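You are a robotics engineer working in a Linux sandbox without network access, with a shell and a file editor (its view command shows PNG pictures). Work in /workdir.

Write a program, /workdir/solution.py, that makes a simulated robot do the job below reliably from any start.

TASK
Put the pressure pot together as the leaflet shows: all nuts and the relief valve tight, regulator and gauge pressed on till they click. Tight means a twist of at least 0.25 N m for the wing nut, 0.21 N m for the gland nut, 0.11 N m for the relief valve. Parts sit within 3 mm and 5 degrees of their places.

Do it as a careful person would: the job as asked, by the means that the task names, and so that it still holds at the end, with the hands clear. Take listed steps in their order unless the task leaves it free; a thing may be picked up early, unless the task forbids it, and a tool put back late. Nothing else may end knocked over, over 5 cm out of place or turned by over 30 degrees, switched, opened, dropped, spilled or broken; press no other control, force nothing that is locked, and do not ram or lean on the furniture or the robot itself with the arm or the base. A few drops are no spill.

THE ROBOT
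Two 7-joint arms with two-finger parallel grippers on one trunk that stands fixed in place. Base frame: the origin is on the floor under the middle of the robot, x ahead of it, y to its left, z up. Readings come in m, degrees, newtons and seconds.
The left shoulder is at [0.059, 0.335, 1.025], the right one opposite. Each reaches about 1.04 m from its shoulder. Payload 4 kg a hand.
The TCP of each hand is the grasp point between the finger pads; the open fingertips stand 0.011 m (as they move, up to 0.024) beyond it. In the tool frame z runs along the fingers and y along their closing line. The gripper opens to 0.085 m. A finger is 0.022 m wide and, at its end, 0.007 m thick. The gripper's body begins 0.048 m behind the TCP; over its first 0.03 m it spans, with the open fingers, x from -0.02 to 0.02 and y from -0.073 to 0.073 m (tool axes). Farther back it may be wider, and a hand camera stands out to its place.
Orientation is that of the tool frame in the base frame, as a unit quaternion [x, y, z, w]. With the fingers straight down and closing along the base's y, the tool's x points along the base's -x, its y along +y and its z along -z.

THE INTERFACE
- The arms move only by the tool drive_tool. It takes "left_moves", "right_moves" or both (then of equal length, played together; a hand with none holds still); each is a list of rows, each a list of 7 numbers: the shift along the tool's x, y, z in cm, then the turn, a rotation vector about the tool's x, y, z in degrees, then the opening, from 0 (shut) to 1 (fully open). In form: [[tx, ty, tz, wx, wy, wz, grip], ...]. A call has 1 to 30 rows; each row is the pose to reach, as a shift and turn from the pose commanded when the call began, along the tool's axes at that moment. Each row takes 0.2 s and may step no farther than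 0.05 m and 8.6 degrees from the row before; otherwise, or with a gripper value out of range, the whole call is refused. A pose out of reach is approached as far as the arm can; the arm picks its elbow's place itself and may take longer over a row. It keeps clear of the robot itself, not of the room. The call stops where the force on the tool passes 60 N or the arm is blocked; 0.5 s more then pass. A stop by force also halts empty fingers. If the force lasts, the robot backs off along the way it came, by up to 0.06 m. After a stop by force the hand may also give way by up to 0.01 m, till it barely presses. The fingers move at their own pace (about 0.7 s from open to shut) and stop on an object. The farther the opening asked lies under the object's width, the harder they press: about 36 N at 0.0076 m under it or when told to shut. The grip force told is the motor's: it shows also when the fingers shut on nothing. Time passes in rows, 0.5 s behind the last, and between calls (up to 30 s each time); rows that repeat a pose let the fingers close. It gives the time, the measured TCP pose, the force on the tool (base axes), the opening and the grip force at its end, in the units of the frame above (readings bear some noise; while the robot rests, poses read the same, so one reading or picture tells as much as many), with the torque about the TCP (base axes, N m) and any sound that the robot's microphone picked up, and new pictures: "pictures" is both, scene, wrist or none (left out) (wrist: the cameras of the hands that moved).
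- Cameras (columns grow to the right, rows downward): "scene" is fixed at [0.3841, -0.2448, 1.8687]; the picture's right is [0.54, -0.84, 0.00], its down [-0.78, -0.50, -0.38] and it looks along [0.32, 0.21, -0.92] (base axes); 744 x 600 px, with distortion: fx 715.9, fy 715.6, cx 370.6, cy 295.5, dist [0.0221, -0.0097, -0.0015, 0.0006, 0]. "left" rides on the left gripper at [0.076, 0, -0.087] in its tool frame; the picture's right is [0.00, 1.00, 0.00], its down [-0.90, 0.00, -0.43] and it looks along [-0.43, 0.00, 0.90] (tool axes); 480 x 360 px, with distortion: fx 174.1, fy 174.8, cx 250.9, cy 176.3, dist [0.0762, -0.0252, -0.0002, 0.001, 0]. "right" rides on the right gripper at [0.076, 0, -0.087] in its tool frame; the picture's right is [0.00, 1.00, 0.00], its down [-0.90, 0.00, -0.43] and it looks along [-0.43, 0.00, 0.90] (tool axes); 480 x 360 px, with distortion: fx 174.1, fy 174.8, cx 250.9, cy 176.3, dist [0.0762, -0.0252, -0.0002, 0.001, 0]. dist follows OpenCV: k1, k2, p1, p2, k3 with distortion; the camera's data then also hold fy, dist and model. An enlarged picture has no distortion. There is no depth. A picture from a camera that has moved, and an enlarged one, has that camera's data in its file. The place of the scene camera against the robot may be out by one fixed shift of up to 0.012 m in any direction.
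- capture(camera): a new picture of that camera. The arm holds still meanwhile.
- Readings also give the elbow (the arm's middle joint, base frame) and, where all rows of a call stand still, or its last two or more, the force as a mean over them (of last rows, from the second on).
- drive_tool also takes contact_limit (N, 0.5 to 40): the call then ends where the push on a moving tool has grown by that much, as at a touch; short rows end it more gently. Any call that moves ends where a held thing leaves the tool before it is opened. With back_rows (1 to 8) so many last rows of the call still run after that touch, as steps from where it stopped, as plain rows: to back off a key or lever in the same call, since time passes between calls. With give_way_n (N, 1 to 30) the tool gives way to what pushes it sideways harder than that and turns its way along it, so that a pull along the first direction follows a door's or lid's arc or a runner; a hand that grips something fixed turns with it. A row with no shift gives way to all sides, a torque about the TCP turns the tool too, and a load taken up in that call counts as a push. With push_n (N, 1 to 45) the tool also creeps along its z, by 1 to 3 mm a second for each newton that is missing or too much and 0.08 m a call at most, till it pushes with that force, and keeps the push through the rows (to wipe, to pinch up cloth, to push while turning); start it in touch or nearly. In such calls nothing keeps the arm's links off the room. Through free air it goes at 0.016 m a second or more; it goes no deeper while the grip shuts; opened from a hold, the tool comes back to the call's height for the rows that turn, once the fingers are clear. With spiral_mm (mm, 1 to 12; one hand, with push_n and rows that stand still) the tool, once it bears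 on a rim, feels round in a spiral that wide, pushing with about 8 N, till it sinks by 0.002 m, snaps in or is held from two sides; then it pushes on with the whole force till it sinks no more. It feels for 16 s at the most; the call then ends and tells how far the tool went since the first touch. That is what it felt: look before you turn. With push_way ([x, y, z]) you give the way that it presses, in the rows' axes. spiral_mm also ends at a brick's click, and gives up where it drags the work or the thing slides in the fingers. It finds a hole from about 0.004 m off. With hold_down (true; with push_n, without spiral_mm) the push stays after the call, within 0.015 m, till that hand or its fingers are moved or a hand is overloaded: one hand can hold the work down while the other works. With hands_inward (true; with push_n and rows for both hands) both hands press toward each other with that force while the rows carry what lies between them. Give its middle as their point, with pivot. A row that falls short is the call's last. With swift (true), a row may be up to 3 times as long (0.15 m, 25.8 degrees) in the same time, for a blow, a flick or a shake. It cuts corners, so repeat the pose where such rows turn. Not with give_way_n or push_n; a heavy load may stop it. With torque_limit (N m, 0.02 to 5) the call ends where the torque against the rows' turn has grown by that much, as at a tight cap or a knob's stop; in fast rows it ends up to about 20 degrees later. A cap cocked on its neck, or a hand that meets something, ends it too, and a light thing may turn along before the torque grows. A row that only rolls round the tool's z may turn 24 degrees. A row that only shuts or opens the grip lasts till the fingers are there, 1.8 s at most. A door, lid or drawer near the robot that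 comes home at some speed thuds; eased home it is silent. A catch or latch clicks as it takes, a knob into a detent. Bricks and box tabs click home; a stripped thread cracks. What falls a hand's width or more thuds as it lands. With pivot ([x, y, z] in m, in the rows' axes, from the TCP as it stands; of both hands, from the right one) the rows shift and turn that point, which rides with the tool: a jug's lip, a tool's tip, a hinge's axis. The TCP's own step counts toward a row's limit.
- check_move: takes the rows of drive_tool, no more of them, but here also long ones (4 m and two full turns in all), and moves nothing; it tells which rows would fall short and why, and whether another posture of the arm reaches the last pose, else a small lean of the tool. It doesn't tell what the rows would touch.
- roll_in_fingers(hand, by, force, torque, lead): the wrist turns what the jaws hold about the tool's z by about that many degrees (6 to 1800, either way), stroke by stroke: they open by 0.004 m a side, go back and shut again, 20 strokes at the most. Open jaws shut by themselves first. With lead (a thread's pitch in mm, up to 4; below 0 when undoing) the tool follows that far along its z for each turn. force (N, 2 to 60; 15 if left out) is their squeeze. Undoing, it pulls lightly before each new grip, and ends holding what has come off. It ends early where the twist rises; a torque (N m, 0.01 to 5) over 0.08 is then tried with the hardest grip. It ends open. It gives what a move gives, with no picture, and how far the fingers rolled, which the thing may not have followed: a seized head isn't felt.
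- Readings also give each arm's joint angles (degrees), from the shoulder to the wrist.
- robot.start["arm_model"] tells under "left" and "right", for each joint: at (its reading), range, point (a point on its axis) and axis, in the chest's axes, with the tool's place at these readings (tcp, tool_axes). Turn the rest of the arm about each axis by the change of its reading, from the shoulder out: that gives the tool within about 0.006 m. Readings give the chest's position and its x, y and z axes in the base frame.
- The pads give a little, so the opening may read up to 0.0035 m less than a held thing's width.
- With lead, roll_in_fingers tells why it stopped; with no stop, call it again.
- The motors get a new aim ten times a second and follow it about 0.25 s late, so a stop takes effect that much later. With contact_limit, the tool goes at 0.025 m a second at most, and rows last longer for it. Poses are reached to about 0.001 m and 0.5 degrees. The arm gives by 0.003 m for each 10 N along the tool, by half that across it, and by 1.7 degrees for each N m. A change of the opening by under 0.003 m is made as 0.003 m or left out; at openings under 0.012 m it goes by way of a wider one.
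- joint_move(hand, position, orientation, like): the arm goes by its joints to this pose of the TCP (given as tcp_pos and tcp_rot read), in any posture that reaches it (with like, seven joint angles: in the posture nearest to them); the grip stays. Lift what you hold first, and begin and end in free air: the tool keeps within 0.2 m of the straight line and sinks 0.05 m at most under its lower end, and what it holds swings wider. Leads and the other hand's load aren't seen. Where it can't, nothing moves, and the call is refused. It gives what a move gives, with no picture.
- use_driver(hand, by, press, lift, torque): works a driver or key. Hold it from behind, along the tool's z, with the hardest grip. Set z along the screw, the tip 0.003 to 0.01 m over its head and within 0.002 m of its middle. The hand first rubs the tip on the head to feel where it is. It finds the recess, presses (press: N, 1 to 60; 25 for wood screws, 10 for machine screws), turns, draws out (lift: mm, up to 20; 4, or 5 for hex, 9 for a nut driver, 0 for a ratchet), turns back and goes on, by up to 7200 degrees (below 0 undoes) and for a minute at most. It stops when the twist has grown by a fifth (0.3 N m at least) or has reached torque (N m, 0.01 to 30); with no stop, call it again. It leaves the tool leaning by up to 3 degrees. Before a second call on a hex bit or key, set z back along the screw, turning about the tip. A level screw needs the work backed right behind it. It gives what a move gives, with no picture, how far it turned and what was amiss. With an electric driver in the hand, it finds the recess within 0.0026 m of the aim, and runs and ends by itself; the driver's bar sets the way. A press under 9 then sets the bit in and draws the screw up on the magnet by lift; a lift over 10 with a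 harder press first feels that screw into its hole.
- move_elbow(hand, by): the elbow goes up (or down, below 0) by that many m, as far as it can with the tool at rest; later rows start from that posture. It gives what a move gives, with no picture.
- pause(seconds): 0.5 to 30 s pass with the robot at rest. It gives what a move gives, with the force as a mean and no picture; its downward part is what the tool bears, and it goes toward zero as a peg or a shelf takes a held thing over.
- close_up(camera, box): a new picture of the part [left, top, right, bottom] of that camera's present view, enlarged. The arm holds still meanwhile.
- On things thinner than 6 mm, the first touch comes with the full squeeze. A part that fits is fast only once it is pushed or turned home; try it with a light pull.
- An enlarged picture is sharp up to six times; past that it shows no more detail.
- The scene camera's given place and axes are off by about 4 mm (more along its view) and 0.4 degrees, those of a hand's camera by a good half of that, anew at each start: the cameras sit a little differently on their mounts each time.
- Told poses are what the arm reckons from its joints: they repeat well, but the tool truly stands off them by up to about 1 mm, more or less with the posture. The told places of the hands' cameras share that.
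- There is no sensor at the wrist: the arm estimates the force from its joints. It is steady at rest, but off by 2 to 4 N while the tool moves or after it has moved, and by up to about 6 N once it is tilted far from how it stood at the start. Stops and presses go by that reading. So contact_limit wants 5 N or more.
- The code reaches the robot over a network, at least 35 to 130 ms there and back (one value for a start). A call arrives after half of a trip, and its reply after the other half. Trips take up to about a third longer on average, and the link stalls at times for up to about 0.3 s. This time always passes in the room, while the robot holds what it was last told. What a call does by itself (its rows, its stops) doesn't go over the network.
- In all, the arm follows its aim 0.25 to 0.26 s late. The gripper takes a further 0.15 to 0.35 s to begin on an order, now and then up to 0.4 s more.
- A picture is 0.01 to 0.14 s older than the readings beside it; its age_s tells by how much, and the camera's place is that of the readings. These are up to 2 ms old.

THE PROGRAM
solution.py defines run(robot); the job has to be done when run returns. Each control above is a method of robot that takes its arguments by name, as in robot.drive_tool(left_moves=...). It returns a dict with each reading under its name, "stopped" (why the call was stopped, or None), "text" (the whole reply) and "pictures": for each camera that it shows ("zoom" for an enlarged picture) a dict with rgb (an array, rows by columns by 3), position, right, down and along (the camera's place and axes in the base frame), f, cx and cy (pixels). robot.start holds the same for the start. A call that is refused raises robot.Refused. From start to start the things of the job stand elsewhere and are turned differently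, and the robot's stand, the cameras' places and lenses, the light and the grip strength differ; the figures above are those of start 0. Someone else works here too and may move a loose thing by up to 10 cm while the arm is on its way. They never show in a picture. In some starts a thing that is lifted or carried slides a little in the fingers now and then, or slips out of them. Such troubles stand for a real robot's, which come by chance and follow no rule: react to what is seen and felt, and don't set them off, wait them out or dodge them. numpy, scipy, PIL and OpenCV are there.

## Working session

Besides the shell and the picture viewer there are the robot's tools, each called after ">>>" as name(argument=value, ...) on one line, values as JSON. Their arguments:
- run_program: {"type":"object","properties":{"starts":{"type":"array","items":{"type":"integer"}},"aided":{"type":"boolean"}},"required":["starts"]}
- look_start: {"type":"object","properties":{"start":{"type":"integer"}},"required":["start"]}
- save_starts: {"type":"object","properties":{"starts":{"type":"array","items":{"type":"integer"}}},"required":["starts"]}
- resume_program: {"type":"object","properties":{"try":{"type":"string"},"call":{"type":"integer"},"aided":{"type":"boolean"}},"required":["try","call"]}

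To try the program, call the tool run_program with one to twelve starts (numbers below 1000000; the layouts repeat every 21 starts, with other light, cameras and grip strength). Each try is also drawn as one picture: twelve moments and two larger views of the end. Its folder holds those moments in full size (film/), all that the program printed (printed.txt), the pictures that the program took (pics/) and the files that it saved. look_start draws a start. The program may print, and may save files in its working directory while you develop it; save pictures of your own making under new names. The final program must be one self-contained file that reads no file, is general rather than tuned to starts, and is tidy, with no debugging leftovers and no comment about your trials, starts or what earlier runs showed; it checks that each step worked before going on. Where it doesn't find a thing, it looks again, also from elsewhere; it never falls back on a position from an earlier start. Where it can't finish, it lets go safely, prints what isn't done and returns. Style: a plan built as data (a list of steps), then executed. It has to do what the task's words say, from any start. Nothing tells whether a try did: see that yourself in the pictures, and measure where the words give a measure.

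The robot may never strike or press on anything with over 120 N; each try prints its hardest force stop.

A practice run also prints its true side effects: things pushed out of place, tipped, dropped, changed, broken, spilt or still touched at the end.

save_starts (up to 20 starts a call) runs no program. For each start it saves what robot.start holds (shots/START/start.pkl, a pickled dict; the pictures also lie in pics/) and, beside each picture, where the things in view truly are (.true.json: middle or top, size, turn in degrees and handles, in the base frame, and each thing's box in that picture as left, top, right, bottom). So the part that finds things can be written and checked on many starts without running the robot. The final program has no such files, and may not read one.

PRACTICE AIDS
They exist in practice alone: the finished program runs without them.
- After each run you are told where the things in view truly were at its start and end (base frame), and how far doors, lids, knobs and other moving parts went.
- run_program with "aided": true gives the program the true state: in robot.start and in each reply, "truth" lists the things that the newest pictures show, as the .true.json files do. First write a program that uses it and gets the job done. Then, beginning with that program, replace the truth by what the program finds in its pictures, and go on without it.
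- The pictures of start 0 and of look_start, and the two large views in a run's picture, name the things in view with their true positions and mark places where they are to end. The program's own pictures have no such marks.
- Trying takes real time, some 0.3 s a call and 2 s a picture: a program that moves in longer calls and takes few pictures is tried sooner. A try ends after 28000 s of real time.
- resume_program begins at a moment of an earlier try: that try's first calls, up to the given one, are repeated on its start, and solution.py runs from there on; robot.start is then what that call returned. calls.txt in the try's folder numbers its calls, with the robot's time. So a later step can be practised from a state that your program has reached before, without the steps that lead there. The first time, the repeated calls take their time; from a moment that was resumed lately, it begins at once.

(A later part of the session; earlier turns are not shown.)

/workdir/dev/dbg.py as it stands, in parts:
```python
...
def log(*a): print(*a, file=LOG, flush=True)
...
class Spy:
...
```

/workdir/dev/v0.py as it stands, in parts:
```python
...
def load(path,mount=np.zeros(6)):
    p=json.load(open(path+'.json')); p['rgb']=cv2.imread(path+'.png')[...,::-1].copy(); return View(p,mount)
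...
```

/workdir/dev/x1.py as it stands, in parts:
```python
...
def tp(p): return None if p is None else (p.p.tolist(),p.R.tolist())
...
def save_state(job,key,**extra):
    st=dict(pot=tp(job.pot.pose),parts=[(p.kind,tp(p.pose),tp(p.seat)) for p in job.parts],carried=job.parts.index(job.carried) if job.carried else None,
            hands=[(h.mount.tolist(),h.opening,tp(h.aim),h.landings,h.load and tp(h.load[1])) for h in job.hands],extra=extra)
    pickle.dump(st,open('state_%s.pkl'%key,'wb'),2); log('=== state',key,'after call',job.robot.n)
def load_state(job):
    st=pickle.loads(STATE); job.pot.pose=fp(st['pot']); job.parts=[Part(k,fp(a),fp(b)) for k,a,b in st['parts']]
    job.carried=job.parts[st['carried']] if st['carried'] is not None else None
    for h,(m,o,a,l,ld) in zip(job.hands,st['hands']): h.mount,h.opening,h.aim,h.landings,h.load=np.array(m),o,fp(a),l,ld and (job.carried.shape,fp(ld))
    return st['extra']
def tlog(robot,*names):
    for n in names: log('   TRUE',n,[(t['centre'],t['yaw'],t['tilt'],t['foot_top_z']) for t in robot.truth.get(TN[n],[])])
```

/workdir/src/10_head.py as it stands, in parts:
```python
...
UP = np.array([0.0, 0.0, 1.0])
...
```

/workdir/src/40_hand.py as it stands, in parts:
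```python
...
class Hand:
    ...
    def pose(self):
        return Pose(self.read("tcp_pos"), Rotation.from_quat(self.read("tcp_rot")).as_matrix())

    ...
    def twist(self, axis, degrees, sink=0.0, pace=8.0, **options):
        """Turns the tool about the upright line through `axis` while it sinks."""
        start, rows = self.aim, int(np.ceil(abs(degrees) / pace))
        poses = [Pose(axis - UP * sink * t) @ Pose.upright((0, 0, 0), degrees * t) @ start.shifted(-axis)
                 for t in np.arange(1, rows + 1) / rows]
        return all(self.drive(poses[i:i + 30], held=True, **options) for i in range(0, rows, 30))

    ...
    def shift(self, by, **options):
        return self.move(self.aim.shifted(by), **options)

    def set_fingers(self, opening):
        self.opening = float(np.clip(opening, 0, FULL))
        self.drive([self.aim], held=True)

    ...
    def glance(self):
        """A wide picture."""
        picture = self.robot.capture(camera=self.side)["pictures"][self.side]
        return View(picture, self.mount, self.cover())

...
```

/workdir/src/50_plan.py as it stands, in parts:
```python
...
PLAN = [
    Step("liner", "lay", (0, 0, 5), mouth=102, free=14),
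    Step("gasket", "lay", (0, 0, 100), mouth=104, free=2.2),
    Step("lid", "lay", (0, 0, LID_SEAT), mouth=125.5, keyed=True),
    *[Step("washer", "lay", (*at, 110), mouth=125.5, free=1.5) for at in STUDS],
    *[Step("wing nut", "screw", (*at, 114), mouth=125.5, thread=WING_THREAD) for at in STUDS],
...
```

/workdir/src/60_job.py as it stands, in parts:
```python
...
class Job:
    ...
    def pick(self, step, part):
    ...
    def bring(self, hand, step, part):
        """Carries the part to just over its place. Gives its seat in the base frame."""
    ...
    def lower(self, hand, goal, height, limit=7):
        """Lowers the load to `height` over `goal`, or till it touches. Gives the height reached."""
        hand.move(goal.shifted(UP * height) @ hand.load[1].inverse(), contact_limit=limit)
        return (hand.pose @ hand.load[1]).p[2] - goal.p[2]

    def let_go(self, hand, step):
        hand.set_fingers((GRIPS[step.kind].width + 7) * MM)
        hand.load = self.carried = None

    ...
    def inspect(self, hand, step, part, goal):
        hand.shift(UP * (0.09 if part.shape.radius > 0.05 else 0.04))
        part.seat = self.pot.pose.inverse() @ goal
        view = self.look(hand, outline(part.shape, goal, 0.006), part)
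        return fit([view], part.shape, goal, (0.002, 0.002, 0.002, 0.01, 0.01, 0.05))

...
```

```bash
cd /workdir && cat src/40_hand.py src/45_world.py src/50_plan.py
```

```text
# ---------------------------------------------------------------- the hands

SHOULDERS = {"left": np.array([0.059, 0.335, 1.025]), "right": np.array([0.059, -0.335, 1.025])}
WRIST, ARM = 0.3095, 0.733            # from the TCP back to the wrist; from the shoulder to the wrist at most
FULL = 0.085
POINTING_DOWN = np.diag([-1.0, 1.0, -1.0])
CAMERA = Pose((0.076, 0, -0.087), [[0, -0.902, -0.431], [1, 0, 0], [0, -0.431, 0.902]])


def tool_axes(yaw, lean=0.0):
    """Fingers down, the camera trailing the heading `yaw`; with `lean` they point ahead along it."""
    return turn(UP, yaw) @ turn((0, 1, 0), -lean) @ POINTING_DOWN


def tip_length(gap):
    """How far the fingertips stand beyond the TCP."""
    return np.sqrt(0.0568 ** 2 - (gap / 2 - 0.00535) ** 2) - 0.032


def hand_boxes(gap):
    """The hand as boxes (low corner, high corner) in the tool's frame."""
    g, t = gap / 2 / MM, tip_length(gap) / MM
    wide = 66 + g / 4.5
    side = [(-11, g, t - 38, 11, g + 7.5, t), (-11, g, t - 40, 11, g + 14, t - 6),
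            (-15, g, t - 56, 15, g + 31, t - 40), (-19, 0, t - 72, 19, (g + 31 + wide) / 2, t - 56),
            (-20, 0, -95, 20, wide, t - 72)]
    boxes = side + [(x0, -y1, z0, x1, -y0, z1) for x0, y0, z0, x1, y1, z1 in side]
    boxes += [(-38, -38, -260, 38, 38, -99), (-55, -17, -122, -30, 17, -82), (64, -15, -117, 99, 15, -82),
              (35, -47, -175, 80, 47, -130)]
    return np.array(boxes).reshape(-1, 2, 3) * MM


@lru_cache
def hand_points(gap):
    """Points all over the hand, in the tool's frame."""
    points = []
    for low, high in hand_boxes(gap):
        pitch = 0.007 if high[2] > -0.09 else 0.016
        grid = np.stack(np.meshgrid(*[np.linspace(a, b, 2 + int((b - a) / pitch)) for a, b in zip(low, high)]), -1)
        grid = grid.reshape(-1, 3)
        points.append(grid[np.any(np.isclose(grid, low) | np.isclose(grid, high), 1)])
    return np.vstack(points)


def behind_boxes(boxes, points, eye):
    ray = eye - points
    ray = np.where(np.abs(ray) < 1e-9, 1e-9, ray)
    a, b = (boxes[:, None, 0] - points) / ray, (boxes[:, None, 1] - points) / ray
    return np.any(np.maximum(np.minimum(a, b).max(2), 0) < np.minimum(np.maximum(a, b).min(2), 1), 0)


def reach_left(side, tool):
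    """How much farther the arm could stretch at this pose."""
    return ARM - np.linalg.norm(tool((0, 0, -WRIST)) - SHOULDERS[side])


def swing_and_twist(R):
    """Splits tool axes into a lean (rotation vector) and the heading before it."""
    axis = np.cross(-UP, R[:, 2])
    swing = unit(axis) * np.arctan2(np.linalg.norm(axis), -R[2, 2])
    return swing, heading(-(Rotation.from_rotvec(-swing).as_matrix() @ R)[:, 0])


def bearing(side, point):
    return heading(point - SHOULDERS[side])


def spin(side, tool):
    """The wrist's roll, 0 to 360. Its last joint ends near 0, where the camera faces the shoulder."""
    return (swing_and_twist(tool.R)[1] - bearing(side, tool((0, 0, -WRIST)))) % 360


class Trouble(Exception):
    """A step didn't go as it should."""


class Hand:
    def __init__(self, robot, side):
        self.robot, self.side = robot, side
        self.reply = robot.start
        self.opening = FULL
        self.aim, self.landings = self.pose, 3      # where the present command brings the tool
        self.lens = robot.start["pictures"][side]
        self.mount = np.zeros(6)
        self.load = None                            # (shape, its pose in the tool's frame)

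    def read(self, name):
        return np.array(self.reply[f"{self.side}_{name}"])

    @property
    def pose(self):
        return Pose(self.read("tcp_pos"), Rotation.from_quat(self.read("tcp_rot")).as_matrix())

    @property
    def gap(self):
        return float(self.read("finger_gap"))

    def call(self, control, **arguments):
        self.reply = getattr(self.robot, control)(hand=self.side, **arguments)
        self.aim, self.landings = self.pose, 0
        return self.reply

    def drive(self, poses, held=False, **options):
        """One call through these poses of the tool; True if nothing stopped it. A tool that is `held`
        by the work stands off its command, so its readings then say nothing about that."""
        back = self.aim.inverse()
        rows = [[*(100 * step.p), *Rotation.from_matrix(step.R).as_rotvec(degrees=True), self.opening / FULL]
                for step in (back @ pose for pose in poses)]
        self.reply = self.robot.drive_tool(**{f"{self.side}_moves": np.array(rows).tolist()}, **options)
        goal, now = poses[-1], self.pose
        miss = Rotation.from_matrix(now.R @ goal.R.T).as_rotvec()
        if self.reply["stopped"]:
            self.aim, self.landings = now, 0
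        elif held:
            self.aim = goal
        elif np.linalg.norm(now.p - goal.p) > 1.6 * MM or np.linalg.norm(miss) > 0.012:
            self.aim, self.landings = now, 1
        elif np.linalg.norm(goal.p - self.aim.p) > 3 * MM:
            self.landings = min(self.landings + 1, 4)
            self.aim = Pose(goal.p + (now.p - goal.p) / self.landings,
                            Rotation.from_rotvec(miss / self.landings).as_matrix() @ goal.R)
        else:
            self.aim = goal
        return not self.reply["stopped"]

    def twist(self, axis, degrees, sink=0.0, pace=8.0, **options):
        """Turns the tool about the upright line through `axis` while it sinks."""
        start, rows = self.aim, int(np.ceil(abs(degrees) / pace))
        poses = [Pose(axis - UP * sink * t) @ Pose.upright((0, 0, 0), degrees * t) @ start.shifted(-axis)
                 for t in np.arange(1, rows + 1) / rows]
        return all(self.drive(poses[i:i + 30], held=True, **options) for i in range(0, rows, 30))

    def path(self, goal, pace):
        """Poses on the straight way to `goal`, rolling the way round that the wrist allows."""
        start = self.aim
        (swing0, yaw0), (swing1, yaw1) = swing_and_twist(start.R), swing_and_twist(goal.R)
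        spin0 = 180 + self.read("joint angles")[6] * (1 if self.side == "right" else -1)
        spin0 += wrap(spin(self.side, start) - spin0)
        roll = wrap(yaw1 - yaw0)
        if abs(roll) > 12:
            roll += 360 * round((spin(self.side, goal) - spin0 - roll) / 360)
        angle = abs(roll) + np.degrees(np.linalg.norm(swing1 - swing0))
        rows = max(np.linalg.norm(goal.p - start.p) / pace, angle / 8)
        t = np.linspace(0, 1, int(np.ceil(max(rows, 1))) + 1)[1:]
        if rows > 2:
            t = np.r_[t[0] / 3, t[:-1], 1 - t[0] / 3, 1]
        return [Pose(start.p + s * (goal.p - start.p),
                     Rotation.from_rotvec(swing0 + s * (swing1 - swing0)).as_matrix() @ tool_axes(yaw0 + s * roll))
                for s in t]

    def move(self, goal, pace=0.035, **options):
        """Goes straight to `goal`, `pace` m a row; True if nothing stopped it."""
        poses = self.path(goal, pace)
        while poses:
            count = 21 if len(poses) > 21 else len(poses)
            if not self.drive(poses[:count], **options):
                return False
            poses = poses[count:]
        return True

    def shift(self, by, **options):
        return self.move(self.aim.shifted(by), **options)

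    def set_fingers(self, opening):
        self.opening = float(np.clip(opening, 0, FULL))
        self.drive([self.aim], held=True)

    def cover(self):
        """A test for what the fingers and their load now hide."""
        back, load = self.pose.inverse(), self.load
        boxes = hand_boxes(self.gap)[:10] + np.array([-1, 1])[:, None] * 1.2 * MM

        def hidden(points, eye):
            points, eye = back(points), back(eye)
            covered = behind_boxes(boxes, points, eye)
            if load:
                inside = load[1].inverse()
                covered |= behind(load[0].solids, inside(points), inside(eye), 1.5 * MM)
            return covered
        return hidden

    def glance(self):
        """A wide picture."""
        picture = self.robot.capture(camera=self.side)["pictures"][self.side]
        return View(picture, self.mount, self.cover())

    def look(self, points):
        """An enlarged picture that takes in these points."""
        camera = self.pose @ CAMERA
        return close_up(self.robot, self.side, self.lens, camera, points, self.mount, self.cover())


def close_up(robot, name, lens, camera, points, mount=np.zeros(6), hidden=None):
    q = camera.inverse()(points)
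    uv = q[:, :2] / np.maximum(q[:, 2:], 0.01) * lens["f"] + [lens["cx"], lens["cy"]]
    size = np.array(lens["rgb"].shape[1::-1])
    uv = np.clip(uv, 0, size)
    half = size / 2 * np.clip(np.max((np.ptp(uv, axis=0) + 12) / size), 1 / 6, 0.98)
    middle = np.clip((uv.min(0) + uv.max(0)) / 2, half, size - half)
    box = [int(round(c)) for c in (*(middle - half), *(middle + half))]
    return View(robot.close_up(camera=name, box=box)["pictures"]["zoom"], mount, hidden)


def outline(shape, pose, margin=0.0):
    """Points round a part, for a picture to take in."""
    around = np.array([toward(a) for a in range(0, 360, 30)])
    return pose(np.vstack([around * (r + margin) + [x, y, z] for x, y, r, z0, z1 in shape.solids for z in (z0, z1)]))



# ---------------------------------------------------------------- what stands on the bench

@dataclass(eq=False)
class Part:
    kind: str
    pose: Pose = None            # where it was last seen
    seat: Pose = None            # where it sits in the pot's frame, once it is fitted

    @property
    def shape(self):
        return SHAPES[self.kind]


def cylinders(shape, pose):
    """Upright cylinders (x, y, r, z0, z1) that hold a part at that pose."""
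    x, y, r, z0, z1 = shape.solids.T
    low, high = pose(np.column_stack([x, y, z0])), pose(np.column_stack([x, y, z1]))
    rim = r * np.sin(np.radians(pose.tilt))
    return np.column_stack([(low + high)[:, :2] / 2, r + np.hypot(*(high - low)[:, :2].T) / 2,
                            np.minimum(low[:, 2], high[:, 2]) - rim, np.maximum(low[:, 2], high[:, 2]) + rim])


def clearance(points, obstacles):
    """The least distance from these points to upright cylinders; below 0 inside."""
    middle = points.mean(0)
    near = np.hypot(*(obstacles[:, :2] - middle[:2]).T) - obstacles[:, 2] < np.ptp(points[:, :2], axis=0).max() + 0.03
    if not near.any():
        return 0.03
    x, y, r, z0, z1 = obstacles[near].T[:, :, None]
    side = np.hypot(points[:, 0] - x, points[:, 1] - y) - r
    ends = np.maximum(z0 - points[:, 2], points[:, 2] - z1)
    return float(min(0.03, np.where((side > 0) & (ends > 0), np.hypot(side, ends), np.maximum(side, ends)).min()))


# ---------------------------------------------------------------- the plan

@dataclass(frozen=True)
class Grip:
    """How a part is taken. Lengths are in mm."""
    width: float                 # between the pads
    tips: float                  # the fingertips' height above the part's underside
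    room: float = 5              # beside each pad on the way down
    wall: float = 0              # the radius of the wall, for a ring or a cup that is taken by it
    yaws: tuple = None           # the tool's headings on the part that suit; any if None
    leans: tuple = (0, 10, 20, 30, 40, 50)


@dataclass(frozen=True)
class Thread:
    pitch: float                 # mm
    tight: float                 # N m
    stroke: float                # degrees
    swing: float                 # mm: how wide the fingers open to go back


@dataclass(frozen=True)
class Step:
    """One part to fit. Lengths are in mm in the pot's frame, heights those of the part's underside."""
    kind: str
    way: str                     # the Job method that fits it
    at: tuple                    # where it sits
    mouth: float                 # the height at which it meets what guides it
    free: float = 0              # how far above its seat it is let go
    keyed: bool = False          # whether it has to face as the pot does
    thread: Thread = None


GRIPS = {
    "liner": Grip(3, 84, room=12, wall=60),
    "gasket": Grip(10.5, 0.6, room=7, wall=71),
    "lid": Grip(26, 8),
    "washer": Grip(22, 0.4),
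    "wing nut": Grip(17, 2.5, yaws=(90, 270), leans=(0,)),
    "tube": Grip(12, 130, room=7),
    "gland nut": Grip(31, 4, leans=(0,)),
    "valve": Grip(20, 12, leans=(0,)),
    "regulator": Grip(30, 22, yaws=(90, 270)),
    "gauge": Grip(41, 22, yaws=(90, 270)),
}
WING_THREAD = Thread(pitch=1.25, tight=0.25, stroke=180, swing=46)

PLAN = [
    Step("liner", "lay", (0, 0, 5), mouth=102, free=14),
    Step("gasket", "lay", (0, 0, 100), mouth=104, free=2.2),
    Step("lid", "lay", (0, 0, LID_SEAT), mouth=125.5, keyed=True),
    *[Step("washer", "lay", (*at, 110), mouth=125.5, free=1.5) for at in STUDS],
    *[Step("wing nut", "screw", (*at, 114), mouth=125.5, thread=WING_THREAD) for at in STUDS],
    Step("tube", "lay", (0, 0, 16), mouth=138),
    Step("gland nut", "screw", (0, 0, 129), mouth=168, thread=Thread(pitch=1.5, tight=0.21, stroke=240, swing=37)),
    Step("valve", "screw", (*VALVE_PORT, 118), mouth=127.5, thread=Thread(pitch=1.0, tight=0.11, stroke=90, swing=26)),
    Step("gauge", "press", (*GAUGE_PORT, 118), mouth=131, keyed=True),
    Step("regulator", "press", (*REGULATOR_PORT, 118), mouth=131, keyed=True),
]
```

```bash
cd /workdir && cat src/60_job.py; cat dev/x1.py dev/dbg.py dev/b1.py; cat /tmp/x4.py
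```

```text
# ---------------------------------------------------------------- doing it

def grasp_on(grip, yaw, lean, side=1):
    """The tool's pose in the frame of a part that it grips."""
    R = tool_axes(yaw, lean)
    depth = 7.0 if lean else 2.0                     # of the pad's point that comes to lie on the part's axis
    height = grip.tips + 11 * np.sin(np.radians(abs(lean))) + depth * np.cos(np.radians(lean))
    return Pose((UP * height + R[:, 1] * side * grip.wall) * MM - R[:, 2] * (tip_length(grip.width * MM) - depth * MM), R)


def spin_left(side, tool):
    """How far the wrist could roll on, the shorter way, in degrees."""
    return 152 - abs(spin(side, tool) - 180)


def at_height(pose, z):
    return Pose([*pose.p[:2], z], pose.R)


class Job:
    def __init__(self, robot):
        self.robot = robot
        self.hands = [Hand(robot, "left"), Hand(robot, "right")]
        self.pot = Part("pot")
        self.parts = []

    # ------------------------------------------------------------ the room

    @property
    def closed(self):
        return any(part.kind == "lid" and part.seat for part in self.parts)

    @property
    def pot_shape(self):
        return SHAPES["closed pot" if self.closed else "pot"]

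    def place_of(self, part):
        return self.pot.pose @ part.seat if part.seat else part.pose

    def obstacles(self, but=None):
        """Everything but one part, as cylinders that reach down to the bench."""
        rows = np.vstack([cylinders(part.shape, self.place_of(part)) for part in [self.pot] + self.parts
                          if part is not but and self.place_of(part)])
        rows[:, 3] = 0
        return rows

    def room_for(self, tool, gap, but):
        """How far the hand keeps from the other things on its way down to this pose."""
        points, obstacles = tool(hand_points(gap)), self.obstacles(but)
        return clearance(points, obstacles[obstacles[:, 4] > points[:, 2].min() + 0.5 * MM])

    def safe_height(self, hand, start, goal, load=None):
        """The TCP's height at which the hand and its load clear all things between two poses."""
        shape, held = load or hand.load or (None, None)
        below, around = 0.03, 0.105
        if shape:
            below = max(below, goal.p[2] - cylinders(shape, goal @ held)[:, 3].min())
            around = max(around, flat(goal.R @ held.p) + shape.radius + 0.02)
        things = self.obstacles(self.carried)
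        way = start.p[:2] + np.linspace(0, 1, 20)[:, None] * (goal.p - start.p)[:2]
        near = np.linalg.norm(way[:, None] - things[:, :2], axis=2).min(0) < things[:, 2] + around
        return max([BENCH + 0.045, *things[near, 4]]) + below + 0.018

    carried = None

    def travel(self, hand, goal, pace=0.04):
        """Up, across and down to `goal`."""
        z = self.safe_height(hand, hand.aim, goal)
        stations = [at_height(hand.aim, z)] if hand.aim.p[2] < z - 3 * MM else []
        stations += [at_height(goal, z)] if goal.p[2] < z - 3 * MM else []
        for station in stations + [goal]:
            if not hand.move(station, pace):
                raise Trouble("the hand was stopped on its way")

    def take_turn(self, hand):
        """Brings the other hand out of the way."""
        for other in self.hands:
            if other is not hand:
                self.park(other)

    def park(self, hand):
        rest = Pose((0.36, np.copysign(0.43, SHOULDERS[hand.side][1]), 1.03), tool_axes(180))
        if np.linalg.norm(hand.aim.p - rest.p) > 0.02:
            self.travel(hand, rest)

    # ------------------------------------------------------------ looking

    def look(self, hand, points, but=None):
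        """An enlarged picture that knows what the fitted parts cover."""
        view = hand.look(points)
        fingers = view.hidden
        fitted = [cylinders(part.shape, self.place_of(part)) for part in self.parts
                  if part.seat and part is not but and part.kind not in ("liner", "gasket", "lid", "washer")]
        if fitted:
            view.hidden = lambda points, eye: fingers(points, eye) | behind(np.vstack(fitted), points, eye, 0.5 * MM)
        return view

    def sight(self, hand, shape, guess, radius, but=None, yaw_known=True):
        """Finds an upright thing within `radius` of a guess, from where the hand is."""
        view = self.look(hand, outline(shape, guess, radius), but)
        _, position = scan(view, shape, guess.p, radius)[0]
        yaw = guess.yaw if yaw_known or shape.marks is None else find_yaw(view, shape, position)
        return fit([view], shape, Pose.upright(position, yaw))

    def check_load(self, hand):
        """Measures how the part lies in the fingers."""
        shape, held = hand.load
        hand.load, tool = None, hand.pose
        view = hand.look(outline(shape, tool @ held, 0.004))
        seen = fit([view], shape, tool @ held, (0.003, 0.001, 0.002, 0.01, 0.03, 0.01), tool.R)
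        hand.load = shape, tool.inverse() @ seen.pose
        return seen

    def calibrate(self, hand):
        """Finds how the hand's camera really sits, from views of the pot all round."""
        self.take_turn(hand)
        shape, pot, views = self.pot_shape, self.pot.pose, []
        hand.opening = FULL
        for roll, height in ((180, 0.19), (290, 0.26), (290, 0.19), (70, 0.19)):
            R = tool_axes(bearing(hand.side, pot.p) + roll)
            self.travel(hand, Pose(pot.p + UP * height - R[:, 0] * 0.02, R))
            views.append(self.look(hand, outline(shape, pot, 0.008)))
        seen = fit(views, shape, pot, (0.02, 0.02, 0, 0, 0, 0.1), reach=8 * MM, mount_play=(0.003,) * 3 + (0.005,) * 3)
        hand.mount, self.pot.pose = views[0].mount, seen.pose

    # ------------------------------------------------------------ choosing a grasp

    def seat_options(self, step, hand, part, held):
        """The part's poses at its seat that suit the hand, the best first, with their margins."""
        grip, options = GRIPS[step.kind], []
        for yaw in (0,) if step.keyed else range(0, 360, 15):
            seat = Pose.upright(np.array(step.at) * MM, yaw)
            tool = self.pot.pose @ seat @ held.inverse()
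            high = tool.shifted(UP * (step.mouth - step.at[2] + 30) * MM)
            half = step.thread.stroke / 2 if step.thread else 0
            margin = min(reach_left(hand.side, high), (spin_left(hand.side, tool) - half) * MM)
            if margin > 0:
                gap = step.thread.swing if step.thread else grip.width + 6
                margin = min(margin, *(self.room_for(tool.shifted(UP * step.free * MM).turned(turn(UP, a)), gap * MM, part)
                                       for a in np.linspace(-half, half, 1 + int(half / 15))))
            options.append((margin, abs(spin(hand.side, tool) - 180), seat))
        return sorted(options, key=lambda o: o[1] * 1e-5 - min(o[0], 0.006))

    def choose_grasp(self, step, part):
        """A hand and its pose on the part, such that it can both take and fit it."""
        grip, options = GRIPS[step.kind], []
        for hand in self.hands:
            for yaw in grip.yaws or range(0, 360, 15):
                for lean in {sign * lean for lean in grip.leans for sign in (1, -1)}:
                    for side in (1, -1) if grip.wall else (1,):
                        grasp = grasp_on(grip, yaw, lean, side)
                        tool = part.pose @ grasp
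                        high = at_height(tool, self.safe_height(hand, self.pot.pose, tool, (part.shape, grasp.inverse())))
                        if min(reach_left(hand.side, high), reach_left(hand.side, tool)) > 0.002 and spin_left(hand.side, tool) > 0:
                            cost = abs(lean) + 0.3 * max(lean, 0) + 0.03 * abs(spin(hand.side, tool) - 180) \
                                + 60 * flat(part.pose.p - SHOULDERS[hand.side]) - 100 * min(reach_left(hand.side, high), 0.02)
                            options.append((cost, hand, grasp))
        best = (-1.0, None, None)
        for _, hand, grasp in sorted(options, key=lambda o: o[0]):
            margin = self.room_for(part.pose @ grasp, (grip.width + 2 * grip.room) * MM, part)
            if margin > best[0]:
                margin = min(margin, self.seat_options(step, hand, part, grasp.inverse())[0][0])
            if margin > best[0] + 0.5 * MM:
                best = margin, hand, grasp
            if margin > (0.5 * MM if step.thread else 4 * MM):
                break
        if best[0] < -0.5 * MM:
            raise Trouble(f"no hand can take the {part.kind} where it is")
        return best[1:]

    # ------------------------------------------------------------ taking and bringing

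    def pick(self, step, part):
        grip = GRIPS[step.kind]
        hand, grasp = self.choose_grasp(step, part)
        self.take_turn(hand)
        hand.opening = (grip.width + 2 * grip.room) * MM
        tool = part.pose @ grasp
        self.travel(hand, at_height(tool, self.safe_height(hand, tool, tool)))
        part.pose = self.sight(hand, part.shape, part.pose, 0.012).pose
        above = max(0.02, part.shape.height - grip.tips * MM + 0.008)
        hand.move((part.pose @ grasp).shifted(UP * above))
        part.pose = self.sight(hand, part.shape, part.pose, 0.004).pose
        hand.move(part.pose @ grasp, contact_limit=8)
        hand.set_fingers(0)
        self.carried = part
        hand.load = part.shape, hand.pose.inverse() @ part.pose
        self.check_load(hand)
        hand.shift(UP * 0.015, pace=0.01)
        return hand

    def bring(self, hand, step, part):
        """Carries the part to just over its place. Gives its seat in the base frame."""
        seat = self.seat_options(step, hand, part, hand.load[1])[0][2]
        if step.thread:
            seat = seat.turned(turn(UP, step.thread.stroke / 2))
        rise = UP * (step.mouth - step.at[2]) * MM
        tool = (self.pot.pose @ seat).shifted(rise + UP * 0.025) @ hand.load[1].inverse()
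        aside = 0 if part.shape.radius > 0.05 else 0.025
        self.travel(hand, tool.shifted(unit(tool.R[:, 0] * [1, 1, 0]) * -aside), pace=0.03)
        pot = self.pot.pose
        if aside:
            guide = self.pot_shape.near(step.at, 14)
            view = self.look(hand, pot(np.array([*step.at[:2], step.mouth - 8]) * MM + BALL * 0.016))
            pot = fit([view], guide, pot, (0.002, 0.002, 0.0003, 0, 0, 0), reach=2 * MM).pose
        self.check_load(hand)
        goal = pot @ seat
        hand.move(goal.shifted(rise + UP * 0.012) @ hand.load[1].inverse(), pace=0.02)
        hand.move(goal.shifted(rise + UP * 0.002) @ hand.load[1].inverse(), pace=0.02)
        return goal

    def lower(self, hand, goal, height, limit=7):
        """Lowers the load to `height` over `goal`, or till it touches. Gives the height reached."""
        hand.move(goal.shifted(UP * height) @ hand.load[1].inverse(), contact_limit=limit)
        return (hand.pose @ hand.load[1]).p[2] - goal.p[2]

    def let_go(self, hand, step):
        hand.set_fingers((GRIPS[step.kind].width + 7) * MM)
        hand.load = self.carried = None

    def lay(self, hand, step, goal):
        self.lower(hand, goal, step.free * MM if step.free else -2 * MM)
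        self.let_go(hand, step)

    def inspect(self, hand, step, part, goal):
        hand.shift(UP * (0.09 if part.shape.radius > 0.05 else 0.04))
        part.seat = self.pot.pose.inverse() @ goal
        view = self.look(hand, outline(part.shape, goal, 0.006), part)
        return fit([view], part.shape, goal, (0.002, 0.002, 0.002, 0.01, 0.01, 0.05))

    def measure_pot(self, hand):
        R = tool_axes(bearing(hand.side, self.pot.pose.p) + 180)
        self.travel(hand, Pose(self.pot.pose.p + UP * 0.2 - R[:, 0] * 0.02, R))
        self.pot.pose = self.sight(hand, self.pot_shape, self.pot.pose, 0.01).pose

    def do(self, step):
        part = max((p for p in self.parts if p.kind == step.kind and not p.seat), key=lambda p: -abs(p.pose.p[1]))
        hand = self.pick(step, part)
        goal = self.bring(hand, step, part)
        getattr(self, step.way)(hand, step, goal)
        self.inspect(hand, step, part, goal)

TN={'pot':'pressure pot','liner':'pot liner','gasket':'lid gasket','lid':'pot lid','tube':'pick-up tube','washer':'clamp washer','wing nut':'wing nut','gland nut':'gland nut','valve':'relief valve','regulator':'air regulator','gauge':'air gauge'}
def truth(robot,name,i=0):
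    t=robot.truth[TN[name]][i]; p=np.array(t['centre']); p[2]=t['foot_top_z'][0]; yaw=t['yaw']+90
    if name=='regulator': p-=toward(yaw+90)*0.0065
    return Pose.upright(p,yaw)
def ball(p,r): return p+np.vstack([np.eye(3),-np.eye(3)])*r
def tp(p): return None if p is None else (p.p.tolist(),p.R.tolist())
def fp(t): return None if t is None else Pose(*t)
def save_state(job,key,**extra):
    st=dict(pot=tp(job.pot.pose),parts=[(p.kind,tp(p.pose),tp(p.seat)) for p in job.parts],carried=job.parts.index(job.carried) if job.carried else None,
            hands=[(h.mount.tolist(),h.opening,tp(h.aim),h.landings,h.load and tp(h.load[1])) for h in job.hands],extra=extra)
    pickle.dump(st,open('state_%s.pkl'%key,'wb'),2); log('=== state',key,'after call',job.robot.n)
def load_state(job):
    st=pickle.loads(STATE); job.pot.pose=fp(st['pot']); job.parts=[Part(k,fp(a),fp(b)) for k,a,b in st['parts']]
    job.carried=job.parts[st['carried']] if st['carried'] is not None else None
    for h,(m,o,a,l,ld) in zip(job.hands,st['hands']): h.mount,h.opening,h.aim,h.landings,h.load=np.array(m),o,fp(a),l,ld and (job.carried.shape,fp(ld))
    return st['extra']
def tlog(robot,*names):
    for n in names: log('   TRUE',n,[(t['centre'],t['yaw'],t['tilt'],t['foot_top_z']) for t in robot.truth.get(TN[n],[])])

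# ---- development logging
import pickle, time
np.set_printoptions(suppress=True, precision=4, linewidth=220)
LOG = open('log.txt', 'w')
def log(*a): print(*a, file=LOG, flush=True)
def ps(p): return '(%.1f %.1f %.1f) yaw %.1f tilt %.1f' % (*(p.p*1000), p.yaw, p.tilt)
class Spy:
    def __init__(s, robot):
        s.r = robot; s.start = robot.start; s.Refused = robot.Refused; s.n = 0; s.truth = {}; s.note(robot.start); s.quiet=False
        if 'left' not in (robot.start.get('pictures') or {}) or 'right' not in robot.start['pictures']:
            s.start = dict(robot.start); s.start['pictures'] = {c: s.capture(camera=c)['pictures'][c] for c in ('left', 'right', 'scene')}
    def note(s, r):
        seen = {}
        for t in r.get('truth', []) or []: seen.setdefault(t['name'], []).append(t)
        s.truth.update(seen)
    def __getattr__(s, name):
        def f(**k):
            r = getattr(s.r, name)(**k); s.n += 1; s.note(r); s.last = list(r['pictures'].values())[0] if r.get('pictures') else None
            h = k.get('hand') or ('right' if name=='pause' else None) or ('left' if 'left_moves' in k else 'right' if 'right_moves' in k else None)
            if h:
                R = Rotation.from_quat(r[h+'_tcp_rot']).as_matrix(); sw, yw = swing_and_twist(R)
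                opts = {a: (round(b,3) if isinstance(b,float) else b) for a, b in k.items() if not a.endswith('_moves') and a != 'hand'}
                extra = ' | '.join(l for l in r['text'].split('\n') if not l.startswith(('t:', 'left_', 'right_', 'chest', 'right joints allow', 'left joints allow')))
                log('  #%d t%.0f %s %s%s' % (s.n, r['t'], h[0], name if name != 'drive_tool' else 'n%d' % len(k[h+'_moves']), opts or ''), np.round(np.array(r[h+'_tcp_pos'])*1000, 1), 'yaw%.1f ln%.1f' % (yw, np.degrees(np.linalg.norm(sw))),
                    'F', np.array(r[h+'_contact_force']), 'M', np.array(r[h+'_moment']), 'gap%.1f/%.0f' % (r[h+'_finger_gap']*1000, r[h+'_grasp_force']), 'q3,4,7', np.round(r[h+'_joint angles'])[[2,3,6]], extra)
            return r
        return f
_fit = fit; NFIT = [0]
def fit(views, shape, pose, *a, **k):
    r = _fit(views, shape, pose, *a, **k); NFIT[0] += 1
    name = [n for n, s in SHAPES.items() if s is shape]; name = name[0] if name else '?'
    log('  fit%d %s' % (NFIT[0], name), ps(r.pose), 'q%.2f n%d' % (r.quality, r.edges), 'd', np.round((r.pose.p - pose.p) * 1000, 1), 'doubt', np.round(r.doubt * ([1000] * 3 + [57.3] * 3), 2))
    for i, view in enumerate(views[-2:]):
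        im = np.ascontiguousarray(view.rgb[..., ::-1]); e = seen_edges(view, shape, r.pose)
        for u in view.project(r.pose(e[:, :3])): cv2.circle(im, tuple(int(round(c * 16)) for c in u), 8, (255, 0, 255), -1, cv2.LINE_AA, 4)
        cv2.putText(im, '%d %s q%.2f' % (NFIT[0], name, r.quality), (4, 16), 0, 0.5, (0, 255, 255), 1)
        cv2.imwrite('fit%03d_%d.jpg' % (NFIT[0], i), im, [cv2.IMWRITE_JPEG_QUALITY, 88])
    return r
"""dev build: src + dbg + x1 + extras; optional state from RUN:KEY"""
import sys,glob,base64,py_compile
parts=[open(f).read() for f in sorted(glob.glob('/workdir/src/*.py'))+['/workdir/dev/dbg.py','/workdir/dev/x1.py']]
for a in sys.argv[1:]:
    if ':' in a:
        run,key=a.split(':'); f=glob.glob('/workdir/runs/%03d_*/state_%s.pkl'%(int(run),key))[0]
        parts.append('STATE=%r\n'%open(f,'rb').read())
    else: parts.append(open(a).read())
open('/workdir/solution.py','w').write('\n'.join(parts)); py_compile.compile('/workdir/solution.py',doraise=True)
def run(robot):
    robot=Spy(robot); job=Job(robot); L,R=job.hands; load_state(job)
    step=PLAN[7]; part=max((p for p in job.parts if p.kind==step.kind and not p.seat), key=lambda p: -abs(p.pose.p[1]))
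    hand=job.pick(step,part); goal=job.bring(hand,step,part)
    h=job.lower(hand,goal,0); log('touch at',h*1000)
    z=lambda: log('  z',((hand.pose@hand.load[1]).p-goal.p)*1000,'aim',((hand.aim@hand.load[1]).p-goal.p)*1000)
    z(); top=hand.aim
    for k in range(14):
        y0=hand.pose.yaw
        ok=hand.twist(goal.p,-180,0.001,torque_limit=0.35); z()
        if not ok: break
        hand.set_fingers(0.046); hand.twist(goal.p,180)
        if k%2: 
            hand.load,ld=None,hand.load; g=hand.pose@ld[1]; v=hand.look(outline(part.shape,g,0.004)); fit([v],part.shape,g,(.001,.001,.002,0,0,.1)); hand.load=ld; tlog(robot,'wing nut')
        hand.set_fingers(0)
    robot.pause(seconds=0.5)
    for lim in (0.35,0.5,0.7,1.0,1.5):
        hand.twist(goal.p,-30,0,pace=2,torque_limit=lim); z(); hand.glance(); tlog(robot,'wing nut','pot')
        hand.set_fingers(0.03); hand.set_fingers(0)
    hand.set_fingers(0.046)
```

```bash
cd /workdir && cat > /tmp/x5.py <<'EOF'
def run(robot):
    robot=Spy(robot); job=Job(robot); L,R=job.hands; load_state(job)
    def nxt(step): return max((p for p in job.parts if p.kind==step.kind and not p.seat), key=lambda p: -abs(p.pose.p[1]))
    step=PLAN[9]; part=nxt(step)
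    hand=job.pick(step,part); hand.glance(); tlog(robot,'tube')
    hand.shift(UP*0.04,pace=0.015); hand.glance(); tlog(robot,'tube')
    goal=job.bring(hand,step,part); hand.glance(); tlog(robot,'tube','lid')
    h=job.lower(hand,goal,-0.002); log('touch at',h*1000); hand.glance(); tlog(robot,'tube')
    job.let_go(hand,step); job.inspect(hand,step,part,goal); tlog(robot,'tube')
    save_state(job,'tube')
    step=PLAN[10]; part=nxt(step)
    hand=job.pick(step,part); goal=job.bring(hand,step,part); hand.glance(); tlog(robot,'gland nut','tube')
    h=job.lower(hand,goal,0); log('touch at',h*1000); hand.glance(); tlog(robot,'gland nut')
    save_state(job,'gland',goal=tp(goal))
    z=lambda: log('  z',((hand.pose@hand.load[1]).p-goal.p)*1000,'aim',((hand.aim@hand.load[1]).p-goal.p)*1000)
    for k in range(12):
        ok=hand.twist(goal.p,-240,0.001,torque_limit=0.32); z()
        hand.glance(); tlog(robot,'gland nut')
        if not ok: break
        hand.set_fingers(0.037); hand.twist(goal.p,240)
        hand.set_fingers(0)
    hand.twist(goal.p,-20,0,pace=2,torque_limit=0.32); z(); hand.glance(); tlog(robot,'gland nut','pot')
    job.let_go(hand,step); job.inspect(hand,step,part,goal)
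    save_state(job,'glanddone')
EOF
python3 dev/b1.py 13:5 /tmp/x5.py; cat dev/lg.sh
```

```text
#!/bin/bash
# dev/lg.sh RUN [grep pattern]
f=$(ls -d /workdir/runs/$(printf %03d $1)_*)/log.txt
sed -e 's/stopped in row \([0-9]*\) ([a-z]* hand): the force on the tool changed by as much as was asked.*/CONTACT row \1/' -e 's/ q3,4,7 / q/' -e "s/'contact_limit'/cl/" -e 's/  */ /g' $f | grep -E "${2:-.}" | cut -c1-${3:-260}
```

>>> resume_program(try="013_start5", call=186, aided=true)

```text
start 5: the program ran to its end; ended at 385 s after 74 calls; force stops 0; side effects: none; picture: runs/016_start5/film.png
truly, at the start (base frame, m): pressure pot middle [0.672, -0.011, 0.803], turned -89.0 degrees; pot liner middle [0.763, -0.197, 0.787], turned -95.0 degrees; lid gasket middle [0.779, -0.389, 0.754], turned -94.0 degrees; pot lid middle [0.826, 0.274, 0.757], turned -88.0 degrees; pick-up tube middle [0.637, 0.436, 0.824], turned -98.0 degrees; clamp washer middle [0.58, -0.198, 0.758], turned -94.0 degrees; clamp washer middle [0.576, -0.263, 0.758], turned -94.0 degrees; clamp washer middle [0.571, -0.328, 0.758], turned -94.0 degrees; wing nut middle [0.635, -0.202, 0.758], turned -94.0 degrees; wing nut middle [0.631, -0.267, 0.758], turned -94.0 degrees; wing nut middle [0.626, -0.332, 0.758], turned -94.0 degrees; gland nut middle [0.628, 0.373, 0.756], turned -98.0 degrees; relief valve middle [0.621, 0.322, 0.766], turned -98.0 degrees; air regulator middle [0.614, 0.274, 0.777], turned -98.0 degrees; air gauge middle [0.604, 0.208, 0.766], turned -98.0 degrees; fittings block middle [0.62, 0.317, 0.762], turned -98.0 degrees
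truly, at the end (base frame, m): pressure pot middle [0.594, -0.016, 0.803], turned -89.0 degrees; pot lid middle [0.595, -0.015, 0.861], turned -89.0 degrees; pick-up tube middle [0.595, -0.015, 0.832], turned -128.0 degrees; clamp washer middle [0.677, -0.014, 0.852], turned -75.0 degrees; clamp washer middle [0.552, 0.056, 0.852], turned -61.0 degrees; clamp washer middle [0.554, -0.088, 0.852], turned -65.0 degrees; wing nut middle [0.635, -0.202, 0.758], turned -94.0 degrees; wing nut middle [0.631, -0.267, 0.758], turned -94.0 degrees; wing nut middle [0.626, -0.332, 0.758], turned -94.0 degrees; gland nut middle [0.595, -0.015, 0.878], turned -26.0 degrees; relief valve middle [0.621, 0.322, 0.766], turned -98.0 degrees; air regulator middle [0.614, 0.274, 0.777], turned -98.0 degrees; air gauge middle [0.604, 0.208, 0.766], turned -98.0 degrees; nut board middle [0.604, -0.265, 0.748], turned -94.0 degrees; fittings block middle [0.62, 0.317, 0.762], turned -98.0 degrees; leaflet middle [1.015, -0.119, 0.873], turned -102.0 degrees
```

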